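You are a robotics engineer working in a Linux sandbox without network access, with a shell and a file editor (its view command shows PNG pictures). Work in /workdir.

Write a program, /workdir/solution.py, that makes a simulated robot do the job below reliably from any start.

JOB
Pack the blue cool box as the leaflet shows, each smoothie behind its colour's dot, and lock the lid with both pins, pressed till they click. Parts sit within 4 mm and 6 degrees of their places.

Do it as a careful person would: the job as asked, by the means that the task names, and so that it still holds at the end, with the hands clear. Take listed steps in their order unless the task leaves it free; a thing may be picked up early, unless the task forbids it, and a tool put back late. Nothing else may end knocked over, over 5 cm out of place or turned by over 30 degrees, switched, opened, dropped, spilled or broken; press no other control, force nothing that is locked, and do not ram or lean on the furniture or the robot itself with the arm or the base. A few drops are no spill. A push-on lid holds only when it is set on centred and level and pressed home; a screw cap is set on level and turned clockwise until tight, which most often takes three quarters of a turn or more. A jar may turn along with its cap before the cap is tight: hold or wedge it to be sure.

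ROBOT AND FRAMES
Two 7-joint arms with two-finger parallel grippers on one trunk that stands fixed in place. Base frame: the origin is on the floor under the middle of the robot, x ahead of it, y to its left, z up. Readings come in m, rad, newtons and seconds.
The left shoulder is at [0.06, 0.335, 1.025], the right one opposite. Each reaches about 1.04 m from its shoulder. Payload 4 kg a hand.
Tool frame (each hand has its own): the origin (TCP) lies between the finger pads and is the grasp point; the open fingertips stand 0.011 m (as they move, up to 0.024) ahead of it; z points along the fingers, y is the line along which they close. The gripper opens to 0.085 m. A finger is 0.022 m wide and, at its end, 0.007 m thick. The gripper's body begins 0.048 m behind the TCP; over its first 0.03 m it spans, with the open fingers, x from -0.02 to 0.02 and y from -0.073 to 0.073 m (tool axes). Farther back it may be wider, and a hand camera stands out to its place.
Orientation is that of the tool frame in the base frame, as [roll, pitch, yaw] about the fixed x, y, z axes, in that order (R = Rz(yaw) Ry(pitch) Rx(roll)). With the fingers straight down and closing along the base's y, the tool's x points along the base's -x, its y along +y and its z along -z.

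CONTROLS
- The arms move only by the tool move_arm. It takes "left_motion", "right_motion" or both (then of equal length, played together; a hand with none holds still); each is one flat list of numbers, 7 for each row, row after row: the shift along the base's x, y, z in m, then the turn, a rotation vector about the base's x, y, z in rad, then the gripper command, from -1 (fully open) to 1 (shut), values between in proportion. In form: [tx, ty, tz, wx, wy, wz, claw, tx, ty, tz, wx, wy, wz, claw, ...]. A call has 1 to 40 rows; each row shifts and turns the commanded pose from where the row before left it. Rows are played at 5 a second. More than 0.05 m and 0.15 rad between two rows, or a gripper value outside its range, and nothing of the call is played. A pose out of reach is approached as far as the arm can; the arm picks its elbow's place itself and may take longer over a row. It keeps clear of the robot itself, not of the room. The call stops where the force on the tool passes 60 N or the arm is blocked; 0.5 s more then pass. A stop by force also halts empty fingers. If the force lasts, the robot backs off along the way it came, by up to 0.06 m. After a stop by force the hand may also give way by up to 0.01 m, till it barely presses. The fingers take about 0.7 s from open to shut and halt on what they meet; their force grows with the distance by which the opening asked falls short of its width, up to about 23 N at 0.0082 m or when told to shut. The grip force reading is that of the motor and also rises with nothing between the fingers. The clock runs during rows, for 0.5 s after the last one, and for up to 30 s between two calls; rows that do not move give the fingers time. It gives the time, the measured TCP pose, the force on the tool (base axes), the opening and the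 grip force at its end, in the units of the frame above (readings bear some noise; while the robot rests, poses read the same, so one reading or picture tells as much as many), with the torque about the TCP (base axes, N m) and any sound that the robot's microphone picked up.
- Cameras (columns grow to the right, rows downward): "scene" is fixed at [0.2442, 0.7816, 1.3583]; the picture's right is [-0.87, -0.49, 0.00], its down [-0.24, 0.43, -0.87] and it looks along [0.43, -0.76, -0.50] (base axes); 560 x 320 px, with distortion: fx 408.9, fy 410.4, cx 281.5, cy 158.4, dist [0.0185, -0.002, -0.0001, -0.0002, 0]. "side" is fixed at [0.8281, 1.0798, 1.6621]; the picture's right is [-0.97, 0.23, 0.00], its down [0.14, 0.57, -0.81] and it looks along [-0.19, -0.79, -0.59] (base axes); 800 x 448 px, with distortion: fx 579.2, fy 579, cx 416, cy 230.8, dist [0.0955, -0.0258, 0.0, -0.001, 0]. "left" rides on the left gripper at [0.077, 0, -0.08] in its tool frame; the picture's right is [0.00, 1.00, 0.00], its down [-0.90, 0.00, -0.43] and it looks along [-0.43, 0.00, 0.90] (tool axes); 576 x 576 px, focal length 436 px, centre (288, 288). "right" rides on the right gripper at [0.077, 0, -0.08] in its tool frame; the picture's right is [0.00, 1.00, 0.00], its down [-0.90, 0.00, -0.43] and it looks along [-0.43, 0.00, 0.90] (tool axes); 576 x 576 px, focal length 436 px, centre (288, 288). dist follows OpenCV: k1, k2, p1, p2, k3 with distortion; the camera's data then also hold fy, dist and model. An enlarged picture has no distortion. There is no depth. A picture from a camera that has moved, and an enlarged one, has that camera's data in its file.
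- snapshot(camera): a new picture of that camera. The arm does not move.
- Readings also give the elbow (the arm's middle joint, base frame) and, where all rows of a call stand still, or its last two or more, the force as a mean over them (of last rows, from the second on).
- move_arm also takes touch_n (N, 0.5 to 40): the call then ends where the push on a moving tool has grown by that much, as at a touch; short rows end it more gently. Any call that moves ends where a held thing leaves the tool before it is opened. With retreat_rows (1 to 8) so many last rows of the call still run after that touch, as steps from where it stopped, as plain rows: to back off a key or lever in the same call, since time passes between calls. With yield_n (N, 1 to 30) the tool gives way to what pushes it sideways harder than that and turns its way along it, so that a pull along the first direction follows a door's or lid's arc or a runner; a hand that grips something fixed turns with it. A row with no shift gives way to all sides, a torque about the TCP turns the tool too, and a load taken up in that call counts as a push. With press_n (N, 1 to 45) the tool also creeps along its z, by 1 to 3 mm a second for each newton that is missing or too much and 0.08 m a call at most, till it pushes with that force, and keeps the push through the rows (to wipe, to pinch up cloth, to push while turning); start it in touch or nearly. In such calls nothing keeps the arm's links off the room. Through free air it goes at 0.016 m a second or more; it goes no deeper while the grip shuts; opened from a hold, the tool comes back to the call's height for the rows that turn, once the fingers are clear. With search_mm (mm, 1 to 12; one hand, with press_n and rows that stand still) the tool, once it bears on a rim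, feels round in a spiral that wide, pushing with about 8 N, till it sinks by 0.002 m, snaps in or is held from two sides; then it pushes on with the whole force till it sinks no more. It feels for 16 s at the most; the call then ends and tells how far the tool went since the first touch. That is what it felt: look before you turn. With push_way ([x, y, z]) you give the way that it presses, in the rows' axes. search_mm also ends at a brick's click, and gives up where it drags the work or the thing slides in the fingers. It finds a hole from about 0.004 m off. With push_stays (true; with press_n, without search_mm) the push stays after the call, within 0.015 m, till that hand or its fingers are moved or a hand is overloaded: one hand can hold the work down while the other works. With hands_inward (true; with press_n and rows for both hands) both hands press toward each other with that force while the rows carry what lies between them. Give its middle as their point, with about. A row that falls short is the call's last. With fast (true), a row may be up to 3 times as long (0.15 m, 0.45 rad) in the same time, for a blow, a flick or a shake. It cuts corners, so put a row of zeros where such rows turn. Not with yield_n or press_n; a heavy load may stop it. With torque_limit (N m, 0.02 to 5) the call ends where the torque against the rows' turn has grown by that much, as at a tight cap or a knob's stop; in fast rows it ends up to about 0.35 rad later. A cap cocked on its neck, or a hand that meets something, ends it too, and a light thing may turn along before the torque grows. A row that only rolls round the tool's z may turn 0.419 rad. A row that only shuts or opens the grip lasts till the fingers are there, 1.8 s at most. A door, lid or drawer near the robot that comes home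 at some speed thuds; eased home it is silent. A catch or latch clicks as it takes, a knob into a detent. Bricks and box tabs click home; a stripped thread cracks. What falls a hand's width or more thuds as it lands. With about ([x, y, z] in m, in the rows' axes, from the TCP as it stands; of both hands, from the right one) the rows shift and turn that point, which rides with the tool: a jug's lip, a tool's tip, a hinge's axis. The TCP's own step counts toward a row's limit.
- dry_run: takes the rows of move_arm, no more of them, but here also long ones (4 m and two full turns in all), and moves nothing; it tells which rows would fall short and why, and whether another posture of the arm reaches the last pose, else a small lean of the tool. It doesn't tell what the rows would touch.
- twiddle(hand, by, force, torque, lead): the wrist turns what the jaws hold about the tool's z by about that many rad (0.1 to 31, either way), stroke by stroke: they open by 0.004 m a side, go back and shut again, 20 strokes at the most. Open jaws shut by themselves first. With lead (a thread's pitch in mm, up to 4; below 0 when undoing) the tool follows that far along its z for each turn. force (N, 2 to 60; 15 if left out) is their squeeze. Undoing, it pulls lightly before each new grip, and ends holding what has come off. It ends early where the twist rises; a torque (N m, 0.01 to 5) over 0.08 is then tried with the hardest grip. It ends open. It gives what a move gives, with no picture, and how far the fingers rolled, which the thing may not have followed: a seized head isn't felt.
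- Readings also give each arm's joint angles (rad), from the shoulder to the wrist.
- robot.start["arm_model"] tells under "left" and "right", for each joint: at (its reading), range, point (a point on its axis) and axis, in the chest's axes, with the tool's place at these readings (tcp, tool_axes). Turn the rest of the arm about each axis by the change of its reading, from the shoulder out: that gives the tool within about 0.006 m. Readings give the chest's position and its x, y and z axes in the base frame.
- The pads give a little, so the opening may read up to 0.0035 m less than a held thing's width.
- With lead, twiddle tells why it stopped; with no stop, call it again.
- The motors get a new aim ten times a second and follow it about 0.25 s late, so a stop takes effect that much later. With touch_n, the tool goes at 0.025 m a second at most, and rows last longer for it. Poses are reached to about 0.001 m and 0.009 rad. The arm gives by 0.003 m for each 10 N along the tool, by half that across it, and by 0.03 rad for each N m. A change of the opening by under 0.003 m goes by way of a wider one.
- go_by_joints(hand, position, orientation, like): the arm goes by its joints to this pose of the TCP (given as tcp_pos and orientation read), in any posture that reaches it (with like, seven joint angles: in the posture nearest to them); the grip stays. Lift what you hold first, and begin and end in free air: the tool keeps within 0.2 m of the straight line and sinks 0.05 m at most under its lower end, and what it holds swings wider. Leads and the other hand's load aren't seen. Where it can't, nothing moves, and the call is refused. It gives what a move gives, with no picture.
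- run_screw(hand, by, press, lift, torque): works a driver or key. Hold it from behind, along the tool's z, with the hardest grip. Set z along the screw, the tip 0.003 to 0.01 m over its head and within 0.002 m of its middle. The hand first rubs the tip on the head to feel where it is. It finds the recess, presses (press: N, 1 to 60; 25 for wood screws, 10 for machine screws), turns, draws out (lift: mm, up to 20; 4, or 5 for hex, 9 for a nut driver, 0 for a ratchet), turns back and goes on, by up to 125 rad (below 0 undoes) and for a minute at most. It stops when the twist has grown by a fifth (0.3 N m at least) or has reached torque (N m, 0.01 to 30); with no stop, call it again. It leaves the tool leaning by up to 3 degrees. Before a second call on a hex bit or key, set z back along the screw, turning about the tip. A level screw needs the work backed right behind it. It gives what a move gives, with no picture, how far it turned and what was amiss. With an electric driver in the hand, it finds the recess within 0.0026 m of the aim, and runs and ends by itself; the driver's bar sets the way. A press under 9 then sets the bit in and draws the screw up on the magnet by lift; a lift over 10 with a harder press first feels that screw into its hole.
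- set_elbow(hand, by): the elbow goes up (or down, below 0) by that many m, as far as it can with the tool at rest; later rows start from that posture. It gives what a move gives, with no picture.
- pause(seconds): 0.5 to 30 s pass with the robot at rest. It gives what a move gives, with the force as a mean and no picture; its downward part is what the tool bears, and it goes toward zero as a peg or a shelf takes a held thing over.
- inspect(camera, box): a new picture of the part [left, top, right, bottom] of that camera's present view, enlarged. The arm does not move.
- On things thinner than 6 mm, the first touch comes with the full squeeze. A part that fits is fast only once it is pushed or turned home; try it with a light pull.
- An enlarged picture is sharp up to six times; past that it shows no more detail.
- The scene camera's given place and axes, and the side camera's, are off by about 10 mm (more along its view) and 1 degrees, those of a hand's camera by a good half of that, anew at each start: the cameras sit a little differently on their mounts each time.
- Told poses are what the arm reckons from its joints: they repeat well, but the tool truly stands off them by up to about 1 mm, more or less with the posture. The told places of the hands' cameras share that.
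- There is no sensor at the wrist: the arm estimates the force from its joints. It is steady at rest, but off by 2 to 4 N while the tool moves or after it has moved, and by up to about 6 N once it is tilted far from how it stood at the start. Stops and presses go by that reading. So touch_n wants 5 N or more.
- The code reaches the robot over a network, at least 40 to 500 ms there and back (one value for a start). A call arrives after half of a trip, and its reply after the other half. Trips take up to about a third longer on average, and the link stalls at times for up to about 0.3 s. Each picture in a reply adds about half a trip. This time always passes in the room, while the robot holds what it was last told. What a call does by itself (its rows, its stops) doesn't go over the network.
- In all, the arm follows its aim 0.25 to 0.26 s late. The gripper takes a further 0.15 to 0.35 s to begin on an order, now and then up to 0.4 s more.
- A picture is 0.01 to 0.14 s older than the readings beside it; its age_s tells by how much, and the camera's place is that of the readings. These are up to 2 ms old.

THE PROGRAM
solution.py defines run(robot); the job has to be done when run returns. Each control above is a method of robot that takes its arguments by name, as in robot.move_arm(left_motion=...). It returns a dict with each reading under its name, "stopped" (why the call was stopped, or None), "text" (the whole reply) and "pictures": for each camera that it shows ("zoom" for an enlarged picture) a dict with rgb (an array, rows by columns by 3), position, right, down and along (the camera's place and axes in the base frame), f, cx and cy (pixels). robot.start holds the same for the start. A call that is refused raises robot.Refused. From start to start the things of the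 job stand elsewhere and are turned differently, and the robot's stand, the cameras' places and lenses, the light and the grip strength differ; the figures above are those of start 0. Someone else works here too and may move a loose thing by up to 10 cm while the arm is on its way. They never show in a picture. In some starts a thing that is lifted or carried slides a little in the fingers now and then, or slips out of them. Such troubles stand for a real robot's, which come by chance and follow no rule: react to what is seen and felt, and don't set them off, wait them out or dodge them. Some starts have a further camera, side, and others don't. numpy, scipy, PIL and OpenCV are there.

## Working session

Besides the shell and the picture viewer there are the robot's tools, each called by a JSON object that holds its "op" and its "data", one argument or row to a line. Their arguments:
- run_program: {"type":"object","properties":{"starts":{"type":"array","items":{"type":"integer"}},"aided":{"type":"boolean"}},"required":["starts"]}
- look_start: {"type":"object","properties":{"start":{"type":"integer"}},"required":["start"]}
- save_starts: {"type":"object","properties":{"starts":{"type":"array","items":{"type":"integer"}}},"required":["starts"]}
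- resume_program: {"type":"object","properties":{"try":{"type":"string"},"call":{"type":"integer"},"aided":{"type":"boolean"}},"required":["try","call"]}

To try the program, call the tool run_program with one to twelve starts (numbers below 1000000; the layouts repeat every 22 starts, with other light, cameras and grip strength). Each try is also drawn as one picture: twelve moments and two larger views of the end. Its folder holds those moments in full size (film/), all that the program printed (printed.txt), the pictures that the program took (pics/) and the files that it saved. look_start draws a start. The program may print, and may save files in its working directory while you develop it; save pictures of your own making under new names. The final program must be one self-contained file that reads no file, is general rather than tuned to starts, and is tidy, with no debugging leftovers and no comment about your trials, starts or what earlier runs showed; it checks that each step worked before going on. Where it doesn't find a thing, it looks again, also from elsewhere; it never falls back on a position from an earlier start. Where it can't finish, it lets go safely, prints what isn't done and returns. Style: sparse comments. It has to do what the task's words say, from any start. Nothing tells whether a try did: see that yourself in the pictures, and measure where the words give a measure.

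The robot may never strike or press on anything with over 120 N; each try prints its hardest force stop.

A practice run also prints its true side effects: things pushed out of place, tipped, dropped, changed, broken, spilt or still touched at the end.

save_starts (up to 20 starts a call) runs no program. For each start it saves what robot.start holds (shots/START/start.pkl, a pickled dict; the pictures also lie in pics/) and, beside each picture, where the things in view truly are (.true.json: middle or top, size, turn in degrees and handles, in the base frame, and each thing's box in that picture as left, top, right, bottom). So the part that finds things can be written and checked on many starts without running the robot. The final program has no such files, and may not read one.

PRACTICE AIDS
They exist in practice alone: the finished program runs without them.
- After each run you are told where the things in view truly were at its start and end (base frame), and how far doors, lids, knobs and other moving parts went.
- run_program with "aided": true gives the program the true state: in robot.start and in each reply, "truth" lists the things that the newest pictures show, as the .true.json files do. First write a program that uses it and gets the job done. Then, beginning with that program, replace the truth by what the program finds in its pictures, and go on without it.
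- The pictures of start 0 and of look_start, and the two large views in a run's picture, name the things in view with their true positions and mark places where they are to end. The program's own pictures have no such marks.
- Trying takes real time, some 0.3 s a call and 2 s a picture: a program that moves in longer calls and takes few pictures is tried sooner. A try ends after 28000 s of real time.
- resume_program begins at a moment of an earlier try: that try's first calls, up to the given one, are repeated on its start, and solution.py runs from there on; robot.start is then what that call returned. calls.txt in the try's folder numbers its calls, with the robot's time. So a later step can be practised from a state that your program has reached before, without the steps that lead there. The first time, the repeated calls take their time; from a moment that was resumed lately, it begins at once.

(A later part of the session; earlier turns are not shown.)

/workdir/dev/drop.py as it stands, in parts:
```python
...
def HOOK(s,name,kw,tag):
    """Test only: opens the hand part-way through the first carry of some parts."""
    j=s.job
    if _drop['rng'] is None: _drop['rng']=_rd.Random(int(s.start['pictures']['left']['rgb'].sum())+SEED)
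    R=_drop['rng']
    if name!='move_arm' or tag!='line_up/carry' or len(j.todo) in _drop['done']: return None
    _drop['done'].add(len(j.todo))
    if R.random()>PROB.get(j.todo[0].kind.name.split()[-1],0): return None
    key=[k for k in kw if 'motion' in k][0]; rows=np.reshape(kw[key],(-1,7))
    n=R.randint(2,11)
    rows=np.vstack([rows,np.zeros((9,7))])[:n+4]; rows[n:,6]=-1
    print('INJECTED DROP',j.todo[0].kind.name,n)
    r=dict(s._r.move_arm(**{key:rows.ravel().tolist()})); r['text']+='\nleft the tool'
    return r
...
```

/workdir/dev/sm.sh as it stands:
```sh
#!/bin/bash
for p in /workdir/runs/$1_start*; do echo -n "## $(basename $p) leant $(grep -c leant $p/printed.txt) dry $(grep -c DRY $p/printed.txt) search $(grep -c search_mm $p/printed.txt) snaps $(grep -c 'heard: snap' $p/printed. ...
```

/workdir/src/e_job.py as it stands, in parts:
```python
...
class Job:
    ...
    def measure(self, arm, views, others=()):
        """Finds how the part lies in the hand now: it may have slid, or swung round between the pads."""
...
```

{"op": "run_program", "data": {
  "starts": [12,19,22,23,24,25,26,27],
  "aided": true
}}

```text
start 12: the program ran to its end; ended at 1400 s after 713 calls; force stops 0; side effects: none; picture: runs/014_start12/film.png
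truly, at the start (base frame, m): blue cool box middle [0.757, -0.028, 0.801], turned -94.0 degrees; short divider middle [0.608, 0.353, 0.785], turned -95.0 degrees; short divider middle [0.597, 0.218, 0.785], turned -95.0 degrees; long divider middle [0.557, 0.289, 0.785], turned -95.0 degrees; ice pack middle [0.659, 0.349, 0.799], turned -5.0 degrees; ice pack middle [0.647, 0.213, 0.799], turned -5.0 degrees; green smoothie bottle middle [0.593, -0.236, 0.799], turned -88.0 degrees; green smoothie bottle middle [0.678, -0.233, 0.799], turned -88.0 degrees; yellow smoothie bottle middle [0.596, -0.321, 0.799], turned -88.0 degrees; yellow smoothie bottle middle [0.681, -0.318, 0.799], turned -88.0 degrees; purple smoothie bottle middle [0.599, -0.406, 0.799], turned -88.0 degrees; purple smoothie bottle middle [0.684, -0.403, 0.799], turned -88.0 degrees; cool box lid middle [0.784, 0.27, 0.772], turned -95.0 degrees; locking pin middle [0.779, -0.257, 0.766], turned -88.0 degrees; locking pin middle [0.782, -0.327, 0.766], turned -88.0 degrees
truly, at the end (base frame, m): blue cool box middle [0.585, -0.02, 0.801], turned -90.0 degrees; short divider middle [0.585, 0.006, 0.79], turned 0.0 degrees; short divider middle [0.585, -0.046, 0.79], turned -1.0 degrees; long divider middle [0.617, 0.143, 0.754], turned 172.0 degrees; ice pack middle [0.656, 0.261, 0.798], turned -5.0 degrees; ice pack middle [0.585, -0.115, 0.804], turned -90.0 degrees; green smoothie bottle middle [0.593, -0.236, 0.799], turned -88.0 degrees; green smoothie bottle middle [0.678, -0.233, 0.799], turned -88.0 degrees; yellow smoothie bottle middle [0.596, -0.321, 0.799], turned -88.0 degrees; yellow smoothie bottle middle [0.681, -0.318, 0.799], turned -88.0 degrees; purple smoothie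 bottle middle [0.599, -0.406, 0.799], turned -88.0 degrees; purple smoothie bottle middle [0.684, -0.403, 0.799], turned -88.0 degrees; cool box lid middle [0.789, 0.279, 0.772], turned -96.0 degrees; locking pin middle [0.779, -0.257, 0.766], turned -88.0 degrees; locking pin middle [0.782, -0.327, 0.766], turned -88.0 degrees; yellow packing board middle [0.708, 0.287, 0.751], turned -96.0 degrees
                                                                                                                                                                                                                                                                                                                                                                                                                                                                                                                                                                                                                                                                                                                                                                                                                                                                                                                                                                                                                                                                                                                                                                                                                                                                                                                                                                                                                                                                                                                                                                                                                                                                                                                                                                                                                                                                                                                                                                                                                                                                            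                                                                                                                                                                                                                                                                                                                                                                                                                                                                                                                    end

start 19: the program ran to its end; ended at 1629 s after 945 calls; force stops 0; side effects: none; picture: runs/014_start19/film.png
truly, at the start (base frame, m): blue cool box middle [0.761, -0.016, 0.801], turned -92.0 degrees; short divider middle [0.593, 0.354, 0.785], turned -83.0 degrees; short divider middle [0.609, 0.219, 0.785], turned -83.0 degrees; long divider middle [0.556, 0.281, 0.785], turned -83.0 degrees; ice pack middle [0.643, 0.36, 0.799], turned 7.0 degrees; ice pack middle [0.66, 0.225, 0.799], turned 7.0 degrees; green smoothie bottle middle [0.571, -0.236, 0.799], turned -88.0 degrees; green smoothie bottle middle [0.656, -0.234, 0.799], turned -88.0 degrees; yellow smoothie bottle middle [0.573, -0.321, 0.799], turned -88.0 degrees; yellow smoothie bottle middle [0.658, -0.319, 0.799], turned -88.0 degrees; purple smoothie bottle middle [0.575, -0.406, 0.799], turned -88.0 degrees; purple smoothie bottle middle [0.66, -0.404, 0.799], turned -88.0 degrees; cool box lid middle [0.782, 0.308, 0.772], turned -83.0 degrees; locking pin middle [0.756, -0.259, 0.766], turned -88.0 degrees; locking pin middle [0.758, -0.329, 0.766], turned -88.0 degrees; cream packing board middle [0.688, -0.321, 0.751], turned -88.0 degrees
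truly, at the end (base frame, m): blue cool box middle [0.589, -0.019, 0.801], turned -90.0 degrees; short divider middle [0.589, 0.008, 0.79], turned 0.0 degrees; short divider middle [0.589, -0.045, 0.79], turned 0.0 degrees; long divider middle [0.589, -0.018, 0.79], turned -90.0 degrees; ice pack middle [0.589, 0.074, 0.804], turned -89.0 degrees; ice pack middle [0.59, -0.113, 0.804], turned -90.0 degrees; green smoothie bottle middle [0.563, 0.034, 0.804], turned -88.0 degrees; green smoothie bottle middle [0.615, 0.034, 0.804], turned -59.0 degrees; yellow smoothie bottle middle [0.616, -0.018, 0.804], turned -168.0 degrees; yellow smoothie bottle middle [0.563, -0.02, 0.804], turned -88.0 degrees; purple smoothie bottle middle [0.565, -0.071, 0.804], turned -88.0 degrees; purple smoothie bottle middle [0.617, -0.071, 0.804], turned -87.0 degrees; cool box lid middle [0.589, -0.019, 0.881], turned -90.0 degrees; locking pin middle [0.621, -0.17, 0.749], turned 63.0 degrees; locking pin middle [0.515, -0.019, 0.867], turned -87.0 degrees
                                                                                                                                                                                                                                                                                                                                                                                                                                                                                                                                                                                                                                                                                                                                                                                                                                                                                                                                                                                                                                                                                                                                                                                                                                                                                                                                                                                           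                                                                                                                                                                                                                                                                                                                                                                                                                                                                                                                                                                                                                                                                                                                                                                                                                                                                                                                                                                                                                                                                                                                                                                                                     end

start 22: the program ran to its end; ended at 1165 s after 701 calls; force stops 0; side effects: none; picture: runs/014_start22/film.png
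truly, at the start (base frame, m): blue cool box middle [0.812, -0.005, 0.801], turned -96.0 degrees; short divider middle [0.589, 0.356, 0.785], turned -89.0 degrees; short divider middle [0.592, 0.22, 0.785], turned -89.0 degrees; long divider middle [0.546, 0.287, 0.785], turned -89.0 degrees; ice pack middle [0.64, 0.357, 0.799], turned 1.0 degrees; ice pack middle [0.643, 0.221, 0.799], turned 1.0 degrees; green smoothie bottle middle [0.583, -0.222, 0.799], turned -94.0 degrees; green smoothie bottle middle [0.668, -0.228, 0.799], turned -94.0 degrees; yellow smoothie bottle middle [0.577, -0.307, 0.799], turned -94.0 degrees; yellow smoothie bottle middle [0.662, -0.313, 0.799], turned -94.0 degrees; purple smoothie bottle middle [0.572, -0.392, 0.799], turned -94.0 degrees; purple smoothie bottle middle [0.656, -0.398, 0.799], turned -94.0 degrees; cool box lid middle [0.774, 0.292, 0.772], turned -89.0 degrees; locking pin middle [0.766, -0.263, 0.766], turned -94.0 degrees; locking pin middle [0.761, -0.333, 0.766], turned -94.0 degrees; cream packing board middle [0.692, -0.318, 0.751], turned -94.0 degrees
truly, at the end (base frame, m): blue cool box middle [0.588, -0.02, 0.801], turned -90.0 degrees; short divider middle [0.588, -0.047, 0.79], turned -180.0 degrees; short divider middle [0.587, 0.006, 0.79], turned -180.0 degrees; long divider middle [0.588, -0.021, 0.79], turned -89.0 degrees; ice pack middle [0.588, 0.074, 0.804], turned -90.0 degrees; ice pack middle [0.589, -0.114, 0.804], turned -89.0 degrees; green smoothie bottle middle [0.561, 0.034, 0.804], turned -94.0 degrees; green smoothie bottle middle [0.615, 0.035, 0.804], turned -64.0 degrees; yellow smoothie bottle middle [0.561, -0.019, 0.804], turned -94.0 degrees; yellow smoothie bottle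 middle [0.617, -0.019, 0.804], turned -93.0 degrees; purple smoothie bottle middle [0.563, -0.072, 0.804], turned -94.0 degrees; purple smoothie bottle middle [0.615, -0.073, 0.804], turned -88.0 degrees; cool box lid middle [0.588, -0.02, 0.881], turned 90.0 degrees; locking pin middle [0.514, -0.02, 0.867], turned -93.0 degrees; locking pin middle [0.662, -0.02, 0.867], turned -95.0 degrees
                                                                                                                                                                                                                                                                                                                                                                                                                                                                                                                                                                                                                                                                                                                                                                                                                                                                                                                                                                                                                                                                                                                                                                                                                                                                                                                                                                                                                                                                                                                                                                                                                                                                                                                                                                                                                                                                                                                                                                                                                                                                                   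                                                                                                                                                                                                                                                                                                                                                                                                                                                                                                             end

start 23: the program ran to its end; ended at 1973 s after 975 calls; force stops 0; side effects: cb yellow1 was dropped, not set down; cb ice0 was dropped, not set down; picture: runs/014_start23/film.png
truly, at the start (base frame, m): blue cool box middle [0.818, -0.033, 0.801], turned -93.0 degrees; short divider middle [0.598, 0.343, 0.785], turned -94.0 degrees; short divider middle [0.589, 0.207, 0.785], turned -94.0 degrees; long divider middle [0.548, 0.278, 0.785], turned -94.0 degrees; ice pack middle [0.649, 0.34, 0.799], turned -4.0 degrees; ice pack middle [0.639, 0.204, 0.799], turned -4.0 degrees; green smoothie bottle middle [0.573, -0.25, 0.799], turned -84.0 degrees; green smoothie bottle middle [0.657, -0.241, 0.799], turned -84.0 degrees; yellow smoothie bottle middle [0.582, -0.334, 0.799], turned -84.0 degrees; yellow smoothie bottle middle [0.666, -0.325, 0.799], turned -84.0 degrees; purple smoothie bottle middle [0.591, -0.419, 0.799], turned -84.0 degrees; purple smoothie bottle middle [0.675, -0.41, 0.799], turned -84.0 degrees; cool box lid middle [0.776, 0.263, 0.772], turned -94.0 degrees; locking pin middle [0.76, -0.258, 0.766], turned -84.0 degrees; locking pin middle [0.767, -0.328, 0.766], turned -84.0 degrees; cream packing board middle [0.696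, -0.325, 0.751], turned -84.0 degrees
truly, at the end (base frame, m): blue cool box middle [0.586, -0.021, 0.801], turned -90.0 degrees; short divider middle [0.587, -0.048, 0.79], turned 180.0 degrees; short divider middle [0.586, 0.005, 0.79], turned 180.0 degrees; long divider middle [0.586, -0.022, 0.79], turned -90.0 degrees; ice pack middle [0.586, 0.072, 0.804], turned -90.0 degrees; ice pack middle [0.587, -0.115, 0.804], turned -90.0 degrees; green smoothie bottle middle [0.559, 0.033, 0.804], turned -84.0 degrees; green smoothie bottle middle [0.612, 0.032, 0.804], turned -54.0 degrees; yellow smoothie bottle middle [0.558, -0.02, 0.804], turned -84.0 degrees; yellow smoothie bottle middle [0.615, -0.022, 0.804], turned 83.0 degrees; purple smoothie bottle middle [0.559, -0.074, 0.804], turned -84.0 degrees; purple smoothie bottle middle [0.611, -0.074, 0.804], turned -75.0 degrees; cool box lid middle [0.586, -0.022, 0.881], turned -90.0 degrees; locking pin middle [0.66, -0.021, 0.867], turned 10.0 degrees; locking pin middle [0.512, -0.021, 0.867], turned -84.0 degrees
                                                                                                                                                                                                                                                                                                                                                                                                                                                                                                                                                                                                                                                                                                                                                                                                                                                                                                                                                                                                                                                                                                                                                                                                                                                                                                                                                 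                                                                                                                                                                                                                                                                                                                                                                                                                                                                                                                                                                                                                                                                                                                                                                                                                                                                                                                                                                                                                                                                                                                                                                                                                                               end

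start 24: the program ran to its end; ended at 2262 s after 1073 calls; force stops 0; side effects: cb ice1 was dropped, not set down; cb green0 was dropped, not set down; picture: runs/014_start24/film.png
truly, at the start (base frame, m): blue cool box middle [0.808, -0.023, 0.801], turned -89.0 degrees; short divider middle [0.592, 0.34, 0.785], turned -95.0 degrees; short divider middle [0.582, 0.204, 0.785], turned -95.0 degrees; long divider middle [0.542, 0.276, 0.785], turned -95.0 degrees; ice pack middle [0.643, 0.336, 0.799], turned -5.0 degrees; ice pack middle [0.632, 0.2, 0.799], turned -5.0 degrees; green smoothie bottle middle [0.579, -0.252, 0.799], turned -84.0 degrees; green smoothie bottle middle [0.664, -0.243, 0.799], turned -84.0 degrees; yellow smoothie bottle middle [0.589, -0.337, 0.799], turned -84.0 degrees; yellow smoothie bottle middle [0.673, -0.327, 0.799], turned -84.0 degrees; purple smoothie bottle middle [0.598, -0.421, 0.799], turned -84.0 degrees; purple smoothie bottle middle [0.683, -0.412, 0.799], turned -84.0 degrees; cool box lid middle [0.769, 0.258, 0.772], turned -95.0 degrees; locking pin middle [0.766, -0.259, 0.766], turned -84.0 degrees; locking pin middle [0.774, -0.329, 0.766], turned -84.0 degrees; yellow packing board middle [0.687, 0.264, 0.751], turned -95.0 degrees
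truly, at the end (base frame, m): blue cool box middle [0.588, -0.021, 0.801], turned -90.0 degrees; short divider middle [0.588, 0.004, 0.79], turned 180.0 degrees; short divider middle [0.588, -0.048, 0.79], turned 0.0 degrees; long divider middle [0.588, -0.022, 0.79], turned -90.0 degrees; ice pack middle [0.587, -0.116, 0.804], turned -90.0 degrees; ice pack middle [0.744, -0.016, 0.75], turned 13.0 degrees; green smoothie bottle middle [0.617, 0.032, 0.804], turned 10.0 degrees; green smoothie bottle middle [0.562, 0.033, 0.804], turned -84.0 degrees; yellow smoothie bottle middle [0.56, -0.02, 0.804], turned -84.0 degrees; yellow smoothie bottle middle [0.615, -0.021, 0.804], turned -84.0 degrees; purple smoothie bottle middle [0.562, -0.072, 0.804], turned -82.0 degrees; purple smoothie bottle middle [0.615, -0.074, 0.804], turned -83.0 degrees; cool box lid middle [0.588, -0.022, 0.881], turned -90.0 degrees; locking pin middle [0.662, -0.021, 0.867], turned -101.0 degrees; locking pin middle [0.514, -0.021, 0.867], turned -84.0 degrees
                                                                                                                                                                                                                                                                                                                                                                                                                                                                                                                                                                                                                                                                                                                                                                                                                                                                                                                                                                                                                                                                                                                                                                                                                                                                                                                                                                                         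                                                                                                                                                                                                                                                                                                                                                                                                                                                                                                                                                                                                                                                                                                                                                                                                                                                                                                                                                                                                                                                                                                                                                                                                       end

start 25: the program ran to its end; ended at 2749 s after 1498 calls; force stops 0; side effects: cb purple0 on the floor; cb lid was dropped, not set down; cb green0 was dropped, not set down; cb purple0 was dropped, not set down; cb ice1 was dropped, not set down; picture: runs/014_start25/film.png
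truly, at the start (base frame, m): blue cool box middle [0.784, 0.002, 0.801], turned -95.0 degrees; short divider middle [0.608, 0.361, 0.785], turned -91.0 degrees; short divider middle [0.605, 0.225, 0.785], turned -91.0 degrees; long divider middle [0.561, 0.294, 0.785], turned -91.0 degrees; ice pack middle [0.659, 0.359, 0.799], turned -1.0 degrees; ice pack middle [0.655, 0.223, 0.799], turned -1.0 degrees; green smoothie bottle middle [0.588, -0.224, 0.799], turned -93.0 degrees; green smoothie bottle middle [0.673, -0.228, 0.799], turned -93.0 degrees; yellow smoothie bottle middle [0.584, -0.309, 0.799], turned -93.0 degrees; yellow smoothie bottle middle [0.669, -0.313, 0.799], turned -93.0 degrees; purple smoothie bottle middle [0.58, -0.394, 0.799], turned -93.0 degrees; purple smoothie bottle middle [0.665, -0.398, 0.799], turned -93.0 degrees; cool box lid middle [0.789, 0.288, 0.772], turned -91.0 degrees; locking pin middle [0.772, -0.261, 0.766], turned -93.0 degrees; locking pin middle [0.768, -0.33, 0.766], turned -93.0 degrees; yellow packing board middle [0.707, 0.29, 0.751], turned -91.0 degrees
truly, at the end (base frame, m): blue cool box middle [0.591, -0.018, 0.801], turned -90.0 degrees; short divider middle [0.591, 0.009, 0.79], turned -180.0 degrees; short divider middle [0.592, -0.044, 0.79], turned 0.0 degrees; long divider middle [0.592, -0.018, 0.79], turned -90.0 degrees; ice pack middle [0.593, -0.112, 0.804], turned -90.0 degrees; ice pack middle [0.591, 0.076, 0.804], turned -90.0 degrees; green smoothie bottle middle [0.619, 0.037, 0.804], turned -167.0 degrees; green smoothie bottle middle [0.564, 0.036, 0.804], turned -93.0 degrees; yellow smoothie bottle middle [0.564, -0.016, 0.804], turned -94.0 degrees; yellow smoothie bottle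 middle [0.62, -0.019, 0.804], turned -94.0 degrees; purple smoothie bottle middle [0.798, -0.422, 0.022], turned -30.0 degrees; purple smoothie bottle middle [0.566, -0.071, 0.804], turned -93.0 degrees; cool box lid middle [0.591, -0.017, 0.881], turned -89.0 degrees; locking pin middle [0.665, -0.017, 0.867], turned -93.0 degrees; locking pin middle [0.912, 0.2, 0.749], turned 1.0 degrees
                                                                                                                                                                                                                                                                                                                                                                                                                                                                                                                                                                                                                                                                                                                                                                                                                                                                                                                                                                                                                                                                                                                                                                                                                                                                                                                                                                                                                                                                                                                                                                                                                                                                                                                                                                                                                                                                                                                                                                                                                                                                                     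                                                                                                                                                                                                                                                                                                                                                                                                                                                                                                           end

start 26: the program ran to its end; ended at 389 s after 230 calls; force stops 1, the hardest at 61 N; side effects: none; picture: runs/014_start26/film.png
truly, at the start (base frame, m): blue cool box middle [0.79, -0.024, 0.801], turned -89.0 degrees; short divider middle [0.585, 0.326, 0.785], turned -92.0 degrees; short divider middle [0.581, 0.19, 0.785], turned -92.0 degrees; long divider middle [0.538, 0.26, 0.785], turned -92.0 degrees; ice pack middle [0.636, 0.325, 0.799], turned -2.0 degrees; ice pack middle [0.631, 0.189, 0.799], turned -2.0 degrees; green smoothie bottle middle [0.595, -0.241, 0.799], turned -88.0 degrees; green smoothie bottle middle [0.679, -0.238, 0.799], turned -88.0 degrees; yellow smoothie bottle middle [0.598, -0.326, 0.799], turned -88.0 degrees; yellow smoothie bottle middle [0.683, -0.323, 0.799], turned -88.0 degrees; purple smoothie bottle middle [0.601, -0.411, 0.799], turned -88.0 degrees; purple smoothie bottle middle [0.686, -0.408, 0.799], turned -88.0 degrees; cool box lid middle [0.765, 0.252, 0.772], turned -92.0 degrees; locking pin middle [0.781, -0.262, 0.766], turned -88.0 degrees; locking pin middle [0.783, -0.332, 0.766], turned -88.0 degrees
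truly, at the end (base frame, m): blue cool box middle [0.586, -0.019, 0.801], turned -91.0 degrees; short divider middle [0.587, 0.006, 0.79], turned 179.0 degrees; short divider middle [0.586, -0.046, 0.79], turned -1.0 degrees; long divider middle [0.587, -0.02, 0.79], turned -91.0 degrees; ice pack middle [0.548, 0.236, 0.772], turned 11.0 degrees; ice pack middle [0.585, -0.113, 0.804], turned -90.0 degrees; green smoothie bottle middle [0.595, -0.241, 0.799], turned -88.0 degrees; green smoothie bottle middle [0.679, -0.238, 0.799], turned -88.0 degrees; yellow smoothie bottle middle [0.598, -0.326, 0.799], turned -88.0 degrees; yellow smoothie bottle middle [0.683, -0.323, 0.799], turned -88.0 degrees; purple smoothie bottle middle [0.601, -0.411, 0.799], turned -88.0 degrees; purple smoothie bottle middle [0.686, -0.408, 0.799], turned -88.0 degrees; cool box lid middle [0.766, 0.252, 0.772], turned -92.0 degrees; locking pin middle [0.781, -0.262, 0.766], turned -88.0 degrees; locking pin middle [0.783, -0.332, 0.766], turned -88.0 degrees; yellow packing board middle [0.684, 0.255, 0.751], turned -92.0 degrees
                                                                                                                                                                                                                                                                                                                                                                                                                                                                                                                                                                                                                                                                                                                                                                                                                                                                                                                                                                                                                                                                                                                                                                                                                                                                                                             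                                                                                                                                                                                                                                                                                                                                                                                                                                                                                                                                                                                                                                                                                                                                                                                                                                                                                                                                                                                                                                                                                                                                                                                                                                                                                   end

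start 27: the program ran to its end; ended at 1506 s after 784 calls; force stops 0; side effects: none; picture: runs/014_start27/film.png
truly, at the start (base frame, m): blue cool box middle [0.822, -0.034, 0.801], turned -90.0 degrees; short divider middle [0.614, 0.347, 0.785], turned -97.0 degrees; short divider middle [0.596, 0.212, 0.785], turned -97.0 degrees; long divider middle [0.56, 0.285, 0.785], turned -97.0 degrees; ice pack middle [0.664, 0.34, 0.799], turned -7.0 degrees; ice pack middle [0.647, 0.205, 0.799], turned -7.0 degrees; green smoothie bottle middle [0.571, -0.273, 0.799], turned -80.0 degrees; green smoothie bottle middle [0.655, -0.258, 0.799], turned -80.0 degrees; yellow smoothie bottle middle [0.586, -0.356, 0.799], turned -80.0 degrees; yellow smoothie bottle middle [0.67, -0.341, 0.799], turned -80.0 degrees; purple smoothie bottle middle [0.601, -0.44, 0.799], turned -80.0 degrees; purple smoothie bottle middle [0.685, -0.425, 0.799], turned -80.0 degrees; cool box lid middle [0.786, 0.256, 0.772], turned -97.0 degrees; locking pin middle [0.758, -0.267, 0.766], turned -80.0 degrees; locking pin middle [0.771, -0.336, 0.766], turned -80.0 degrees; yellow packing board middle [0.705, 0.266, 0.751], turned -97.0 degrees
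truly, at the end (base frame, m): blue cool box middle [0.588, -0.019, 0.801], turned -90.0 degrees; short divider middle [0.588, 0.008, 0.79], turned 90.0 degrees; short divider middle [0.588, 0.008, 0.79], turned 0.0 degrees; long divider middle [0.233, 0.013, 0.048], turned 32.0 degrees; ice pack middle [0.586, 0.075, 0.804], turned -90.0 degrees; ice pack middle [0.587, -0.113, 0.804], turned -90.0 degrees; green smoothie bottle middle [0.562, 0.035, 0.804], turned -79.0 degrees; green smoothie bottle middle [0.615, 0.035, 0.804], turned -49.0 degrees; yellow smoothie bottle middle [0.562, -0.018, 0.804], turned -79.0 degrees; yellow smoothie bottle middle [0.615, -0.018, 0.804], turned -79.0 degrees; purple smoothie bottle middle [0.562, -0.071, 0.804], turned -79.0 degrees; purple smoothie bottle middle [0.615, -0.073, 0.804], turned -77.0 degrees; cool box lid middle [0.587, -0.019, 0.881], turned 90.0 degrees; locking pin middle [0.514, -0.019, 0.867], turned -79.0 degrees; locking pin middle [0.661, -0.019, 0.867], turned -162.0 degrees
                                                                                                                                                                                                                                                                                                                                                                                                                                                                                                                                                                                                                                                                                                                                                                                                                                                                                                                                                                                                                                                                                                                                                                                                                                                                                                                                                                                         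                                                                                                                                                                                                                                                                                                                                                                                                                                                                                                                                                                                                                                                                                                                                                                                                                                                                                                                                                                                                                                                                                                                                                                                                       end
```

```bash
cd /workdir; sed -i "s/-e 'SEATED' -e '^FIND'/-e SEATED -e ^FIND -e ^JUMP -e ^CPU/; s#s/^the //#s/^the //; s/INJECTED //; s/ | err.*//; s/ smoothie//; s/ divider//#" dev/sm.sh; dev/sm.sh 014
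```

```text
## 014_start12 leant 0 dry 5 search 1 snaps 0: DROP short 11|short slipped|NO GRIP short [0.573 0.123 0.768] tilt 35.7 yaw -91.9|fingers did not get the short|short slipped|fingers did not get the short|DID hand_over|DROP long 9|long slipped|2 fingers did not get the long|NO GRIP long [0.61 0.14 0.751] tilt 108.3 yaw -95.0|no hand can get at the long|fingers did not get the long|SKIPPED long|DROP ice pack 2|ice pack slipped|DROP ice pack 4|ice pack slipped|2 fingers did not get the ice pack|fingers met something at the ice pack|fingers did not get the ice pack|SKIPPED ice pack|The cool box is packed and both pins have clicked.|
## 014_start19 leant 0 dry 1 search 5 snaps 1: DROP long 4|long slipped|NO GRIP long [0.609 0.225 0.762] tilt 90.3 yaw 7.7|NO GRIP long [0.609 0.224 0.763] tilt 91.3 yaw 7.8|DID drag|DID hand_over|DROP ice pack 3|ice pack slipped|ice pack does not go in|DROP ice pack 8|ice pack slipped|2 DID hand_over|yellow slipped|DID draw_nearer|DROP pin 11|pin slipped|5 fingers met something at the pin|SKIPPED pin|The cool box is packed and both pins have clicked.|
## 014_start22 leant 0 dry 0 search 0 snaps 2: DROP short 4|short slipped|NO GRIP short [0.585 0.223 0.764] tilt 66.2 yaw 0.8|NO GRIP short [0.586 0.222 0.764] tilt 66.8 yaw 0.7|DID drag|DID hand_over|DROP ice pack 4|ice pack slipped|DROP purple 3|purple slipped|DID hand_over|DID draw_nearer|DROP lid 7|lid slipped|The cool box is packed and both pins have clicked.|
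## 014_start23 leant 0 dry 1 search 5 snaps 2: box is not where it was|DROP short 5|short slipped|2 DID hand_over|ice pack does not go in|DROP ice pack 5|ice pack slipped|DROP yellow 4|yellow slipped|DROP purple 2|purple slipped|DID hand_over|DROP yellow 3|yellow slipped|DID draw_nearer|DROP lid 11|lid slipped|DROP pin 7|pin slipped|DROP pin 5|pin slipped|DID hand_over|The cool box is packed and both pins have clicked.|
## 014_start24 leant 0 dry 1 search 0 snaps 2: long slipped|DROP ice pack 5|ice pack slipped|2 DID hand_over|DROP ice pack 7|ice pack slipped|NO GRIP ice pack [ 0.729 -0.016 0.749] tilt 90.0 yaw 13.3|DID drag|NO GRIP ice pack [ 0.749 -0.018 0.75 ] tilt 89.9 yaw 11.6|DID drag|NO GRIP ice pack [ 0.74 -0.015 0.763] tilt 89.4 yaw 12.8|DID drag|fingers met something at the ice pack|NO GRIP ice pack [0.811 0.033 0.749] tilt 90.0 yaw 11.6|DID drag|2 fingers did not get the ice pack|NO GRIP ice pack [ 0.741 -0.024 0.747] tilt 93.3 yaw -171.2|DID drag|NO GRIP ice pack [ 0.744 -0.01 0.749] tilt 90.0 yaw -170.5|DID drag|NO GRIP ice pack [ 0.754 -0.02 0.749] tilt 89.5 yaw 10.9|DID drag|fingers did not get the ice pack|SKIPPED ice pack|DROP green 8|green slipped|DID draw_nearer|DROP pin 8|pin slipped|no pin was found|The cool box is packed and both pins have clicked.|
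## 014_start25 leant 0 dry 2 search 0 snaps 2: DROP short 5|short slipped|NO GRIP short [0.601 0.342 0.762] tilt 89.1 yaw 177.3|NO GRIP short [0.601 0.342 0.762] tilt 89.7 yaw 177.3|DID drag|NO GRIP short [0.598 0.204 0.761] tilt 89.4 yaw 177.2|DID drag|2 fingers did not get the short|DID hand_over|DROP ice pack 7|ice pack slipped|2 DID hand_over|DROP green 5|green slipped|DROP purple 4|purple slipped|5 no purple was found|SKIPPED purple|DID hand_over|DID draw_nearer|DROP lid 4|lid slipped|DROP pin 7|2 pin slipped|NO GRIP pin [0.912 0.199 0.748] tilt 90.7 yaw -89.5|NO GRIP pin [0.912 0.199 0.748] tilt 91.7 yaw -88.7|left arm cannot get to where it is needed|The cool box is packed and both pins have clicked.|
## 014_start26 leant 0 dry 0 search 0 snaps 0: DROP ice pack 7|ice pack slipped|fingers met something at the ice pack|ice pack could not be carried on.|Stopped: the ice pack slipped. Not done: ice pack, green, green smoothie, yello|
## 014_start27 leant 0 dry 0 search 0 snaps 2: DROP short 4|short slipped|NO GRIP short [0.591 0.207 0.763] tilt 88.5 yaw 166.2|NO GRIP short [0.591 0.207 0.762] tilt 89.7 yaw 166.3|DID drag|DID hand_over|DROP long 10|long slipped|2 DID hand_over|DROP ice pack 5|ice pack slipped|2 DID hand_over|DROP purple 6|purple slipped|DID draw_nearer|DROP pin 3|pin slipped|The cool box is packed and both pins have clicked.|
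```

```bash
cd /workdir && cat > dev/g.sh <<'EOF'
#!/bin/bash
# g.sh RUN from-regex [nlines]: grips, looks and failures after a line
awk "/$2/{f=1} f" /workdir/runs/$1/printed.txt | grep -E -e '^=====' -e '^the ' -e '^no ' -e '^NO GRIP' -e '^DID' -e '^INJ' -e '^SKIP' -e '^Stop' -e 'TRACK (take|hand_over|line_up/measure.*tilt|draw)' -e 'take t ' -e 'reach_for t.*stopped' -e 'drag t.*_n' -e DRY -e 'limit' -e 'insert t.*_n' -e 'set_down t' -e 'out of reach' | sed -E -e 's/\] \[-?[0-9.]+, -?[0-9.]+, -?[0-9.]+\] F/] F/; s/  */ /g; s/\[ /[/g; s/ \((left|right) hand\): the force on the tool changed.*/ TOUCH/; s/; the commanded.*//; s/; looking again.//; s/ t [0-9.]+ / /; s/true tilt/T/; s/ (divider|smoothie|pack)//; s/TRACK //; s/moved (\[[^]]*\] \[[^]]*\]) .*tilt ([0-9.]+) yaw ([-0-9.]+) \|/moved \1 t\2 y\3/' | cut -c1-190 | head -${3:-40}
EOF
chmod +x dev/g.sh; dev/g.sh 014_start12 INJ 75
```

```text
INJECTED DROP short 11
the short slipped out of the left hand
NO GRIP short [0.573 0.123 0.768] tilt 35.7 yaw -91.9 | err [0.2 0.1 -3.1] T 35 yaw 178.0
===== left short [0.572 0.111 0.742] tilt 94.3 yaw -94.9 | err [0.9 2. 1. ] T 90 yaw 175.0 grip [-11. -25. 38.] [1. -0. 0.] [0.075 0.085 2. 0. ]
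 take/reach_for [46] share 0.54 moved [0.2 -1.1 0. ] [-0. -0. -0.1] t94.3 y-94.9 err [-0.1 1.9 1. ] T 90 yaw 175.0
 #176 l take [0.5465, 0.1014, 0.7646] F [-3.9, -10.8, 18.8] gap 0.0304 
 #177 l take [0.5463, 0.0963, 0.7674] F [-0.6, -0.3, 0.5] gap 0.0853 
 #178 l take [0.5451, 0.1111, 0.7921] F [1.3, -0.9, -0.3] gap 0.0853 
the fingers did not get the short
===== right short [0.572 0.109 0.738] tilt 90.8 yaw -95.5 | err [0.2 0.5 -2.9] T 90 yaw 175.0 grip [-11. -25. 38.] [1. -0. 0.] [0.075 0.085 2. 0. ]
 take/reach_for [54] share 0.99 moved [0.8 -1.6 0. ] [-0. -0. -0.1] t90.8 y-95.6 err [-1.5 -0.1 -2.9] T 90 yaw 175.0
 #207 r take [0.5482, 0.1124, 0.7572] F [0.4, -1.4, 10.4] gap 0.0716 
the short slipped out of the right hand
===== right short [0.575 0.123 0.741] tilt 92.1 yaw -97.5 | err [0.5 0.9 0.2] T 90 yaw 173.0 grip [-11. -14. 38.] [1. -0. 0.] [0.075 0.085 2. 0. ]
 take/reach_for [62] share 0.58 moved [0.1 -0.8 0. ] [-0. 0. -0.] t92.1 y-97.5 err [-0.3 0.8 0.2] T 90 yaw 173.0
 #241 r take [0.5633, 0.1228, 0.7667] F [-3.5, -6.5, 20.2] gap 0.0 
 #242 r take [0.5639, 0.123, 0.7666] F [0.8, -0.2, -1.3] gap 0.0849 
 #243 r take [0.5618, 0.122, 0.792] F [0.9, 0.2, 0.3] gap 0.0849 
the fingers did not get the short
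===== right short [0.572 0.099 0.738] tilt 90.4 yaw -95.9 | err [0.2 0.7 -2.5] T 90 yaw 174.0 grip [-11. -25. 38.] [1. -0. -0.] [0.075 0.085 2. 0. ]
 take/reach_for [70] share 0.97 moved [0.9 0.2 0. ] [0. -0. 0.2] t90.4 y-95.6 err [0.3 -0.2 -2.5] T 90 yaw 174.0
 #276 r take [0.5487, 0.1001, 0.7553] F [0.0, -1.7, 8.1] gap 0.0753 
 hand_over/measure [71, 72] share 0.90 moved [-0.4 0.6 4.3] [-0.1 0.6 -0.3] t90.5 y-95.2 err [1. 0.1 -1.3] T 90 yaw 175.0
 hand_over/take/reach_for [73, 74] share 0.83 moved [1.2 -0.9 1. ] [0.1 -0.3 0.3] t47.5 y81.3 err [0.6 1.2 -0.6] T 47 yaw -9.0
 #290 l hand_over/take [0.5942, 0.0096, 1.0103] F [0.7, 2.0, 1.3] gap 0.0028 
DID hand_over
 line_up/measure [77, 78] share 0.82 moved [0.7 -0.1 -0.1] [-0.1 0.2 -0.5] t0.6 y91.0 err [-0.5 -0.3 -0.2] T 0 yaw 0.0
 #318 l insert [0.5833, 0.0074, 0.9035] F [0.0, -0.2, 1.1] gap 0.0031 {'touch_n': 7} ["stopped in row 11 TOUCH
 #319 l insert [0.5805, 0.0081, 0.831] F [-5.1, 8.8, 9.8] gap 0.0031 {'press_n': 9, 'search_mm': 3, 'push_way': [0, 0, -1]} ['the left tool went since the first touch: [-0.0027, 0.0012, -0.0
 #320 l insert [0.5806, 0.0081, 0.8309] F [-7.6, 10.1, 15.9] gap 0.0031 {'touch_n': 9} 
===== left long [0.565 0.304 0.783] tilt 6.0 yaw 173.9 | err [0.5 0.7 -1.8] T 6 yaw -96.0 grip [0. 0. 79.] [-0. -0. -1.] [0.003 0.016 0. 0. ]
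 take/reach_for [82] share 0.48 moved [1.7 -2.4 0. ] [-0. -0. 0.8] t6.0 y174.7 err [-0.9 3.2 -1.8] T 6 yaw -96.0
 #337 l take [0.5675, 0.3059, 0.8238] F [-0.1, -1.3, 0.8] gap 0.0031 
INJECTED DROP long 9
the long slipped out of the left hand
===== right long [0.611 0.14 0.765] tilt 81.8 yaw -92.8 | err [0.6 1.2 -2.5] T 82 yaw 177.0 grip [-7. -80. 38.] [0.45 0.89 0. ] [0.003 0.025 2.539 27. ]
 take/reach_for [90] share 0.78 moved [1.8 3.5 0. ] [0. -0. 0.4] t81.8 y-92.4 err [4. -0.8 -2.5] T 82 yaw 177.0
 #369 r take [0.536, 0.1433, 0.784] F [-1.7, -2.0, 1.4] gap 0.0121 
 #370 r take [0.5355, 0.1422, 0.7811] F [-1.2, -1.5, -0.9] gap 0.0248 
 #371 r take [0.5024, 0.1466, 0.803] F [-0.7, -1.7, -0.8] gap 0.0248 
the fingers did not get the long
===== right long [0.612 0.14 0.763] tilt 83.6 yaw -92.9 | err [0.7 1.4 -2.2] T 85 yaw 177.0 grip [-5. -81. 38.] [0.31 0.95 0. ] [0.003 0.022 1.851 -18. ]
 take/reach_for [98] share 0.87 moved [-2.5 4.8 0. ] [0. 0. 0.8] t83.6 y-92.2 err [5.6 3.7 -2.2] T 85 yaw 177.0
 #405 r take [0.5384, 0.1463, 0.7833] F [-1.4, -3.1, 2.2] gap 0.0096 
 #406 r take [0.5378, 0.1456, 0.7794] F [-0.4, -1.9, -1.0] gap 0.0223 
 #407 r take [0.5025, 0.1481, 0.7983] F [-1.3, -0.8, -1.3] gap 0.0223 
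the fingers did not get the long
===== right long [0.61 0.14 0.751] tilt 108.3 yaw -95.0 | err [0.9 1.3 -1.5] T 108 yaw 175.0 grip [-7. -78. 5.] [0.45 0.77 0.45] [0.003 0.025 2.539 27. ]
 #435 DRY hover right hand would fall short: row 22, 23, 24, 25, 26 (row 22: the arm would meet the other arm; short by 0.005 m and 0.035 rad; another posture of the arm reaches the last pos
===== right long [0.61 0.14 0.751] tilt 108.3 yaw -95.0 | err [0.9 1.3 -1.5] T 108 yaw 175.0 grip [-7. -78. 5.] [0.45 0.77 0.45] [0.003 0.025 2.539 -27. ]
 #437 DRY hover right hand would fall short: row 20, 21, 22, 23, 24, 25, 26 (row 20: the arm would meet the other arm; short by 0.004 m and 0.052 rad; another posture of the arm reaches the 
===== right long [0.61 0.14 0.751] tilt 108.3 yaw -95.0 | err [0.9 1.3 -1.5] T 108 yaw 175.0 grip [-7. -78. 5.] [0.45 0.77 0.45] [0.003 0.025 2.539 27. ]
 #439 DRY hover right hand would fall short: row 22, 23, 24, 25, 26 (row 22: the arm would meet the other arm; short by 0.019 m and 0.122 rad; another posture of the arm reaches the last pos
===== right long [0.61 0.14 0.751] tilt 108.3 yaw -95.0 | err [0.9 1.3 -1.5] T 108 yaw 175.0 grip [-7. -78. 5.] [0.45 0.77 0.45] [0.003 0.025 2.539 -27. ]
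 #441 DRY hover right hand would fall short: row 20, 21, 22, 23, 24, 25, 26 (row 20: the arm would meet the other arm; short by 0.012 m and 0.14 rad; another posture of the arm reaches the l
NO GRIP long [0.61 0.14 0.751] tilt 108.3 yaw -95.0 | err [0.9 1.3 -1.5] T 108 yaw 175.0
no hand can get at the long
===== left long [0.61 0.141 0.751] tilt 108.3 yaw -94.3 | err [0.1 1.7 -2.1] T 108 yaw 176.0 grip [-11. -42. 38.] [1. -0. 0.] [0.075 0.085 2. 0. ]
 take/reach_for [115] share 0.79 moved [0.4 -0.3 -0. ] [-0. 0. -0.1] t108.3 y-94.4 err [-0.2 1.3 -2.1] T 108 yaw 176.0
 #485 l take [0.5688, 0.1317, 0.7703] F [-3.7, -9.8, 15.9] gap 0.0552 
 #486 l take [0.5699, 0.1312, 0.7741] F [0.5, -1.3, 0.4] gap 0.0853 
 #487 l take [0.566, 0.1273, 0.7985] F [-0.6, -1.9, 1.3] gap 0.0853 
the fingers did not get the long
SKIPPED long
===== left ice [0.652 0.23 0.796] tilt 0.0 yaw -5.9 | err [0.2 1.2 -3.1] T 0 yaw -6.0 grip [-6. 0. 117.] [0.1 -0. -0.99] [0.016 0.03 0.12 0. ]
 take/reach_for [123] share 0.73 moved [0.1 0. 0. ] [0. 0. -0.1] t0.0 y-6.0 err [0.2 1.2 -3.1] T 0 yaw -6.0
 #514 l take [0.646, 0.2303, 0.8626] F [-1.3, -0.5, 3.4] gap 0.0161 
INJECTED DROP ice 2
the ice slipped out of the left hand
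===== left ice [0.655 0.23 0.796] tilt 0.0 yaw 173.6 | err [0.2 0.3 -2.7] T 0 yaw -6.0 grip [6. -0. 117.] [-0.1 0. -0.99] [0.016 0.03 0.12 0. ]
 take/reach_for [131] share 0.72 moved [-0.2 -0.7 -0. ] [0. 0. -0.1] t0.0 y173.5 err [0.6 0.9 -2.7] T 0 yaw -6.0
 #542 l take [0.649, 0.2303, 0.8625] F [0.3, -1.7, 2.6] gap 0.0161 
 line_up/measure [134, 135] share 0.91 moved [-0.7 -0.1 0. ] [-0. 0.2 -0.2] t0.3 y90.0 err [0.5 0.1 -2.5] T 0 yaw -90.0
 #565 l insert [0.5849, -0.1088, 0.8677] F [-1.7, 1.1, 4.6] gap 0.0161 {'touch_n': 6} 
===== left ice [0.666 0.361 0.797] tilt 0.0 yaw 173.8 | err [0.7 0.7 -2.3] T 0 yaw -6.0 grip [-4. -0. 116.] [0. 0. -1.] [0.016 0.03 0. 0. ]
```

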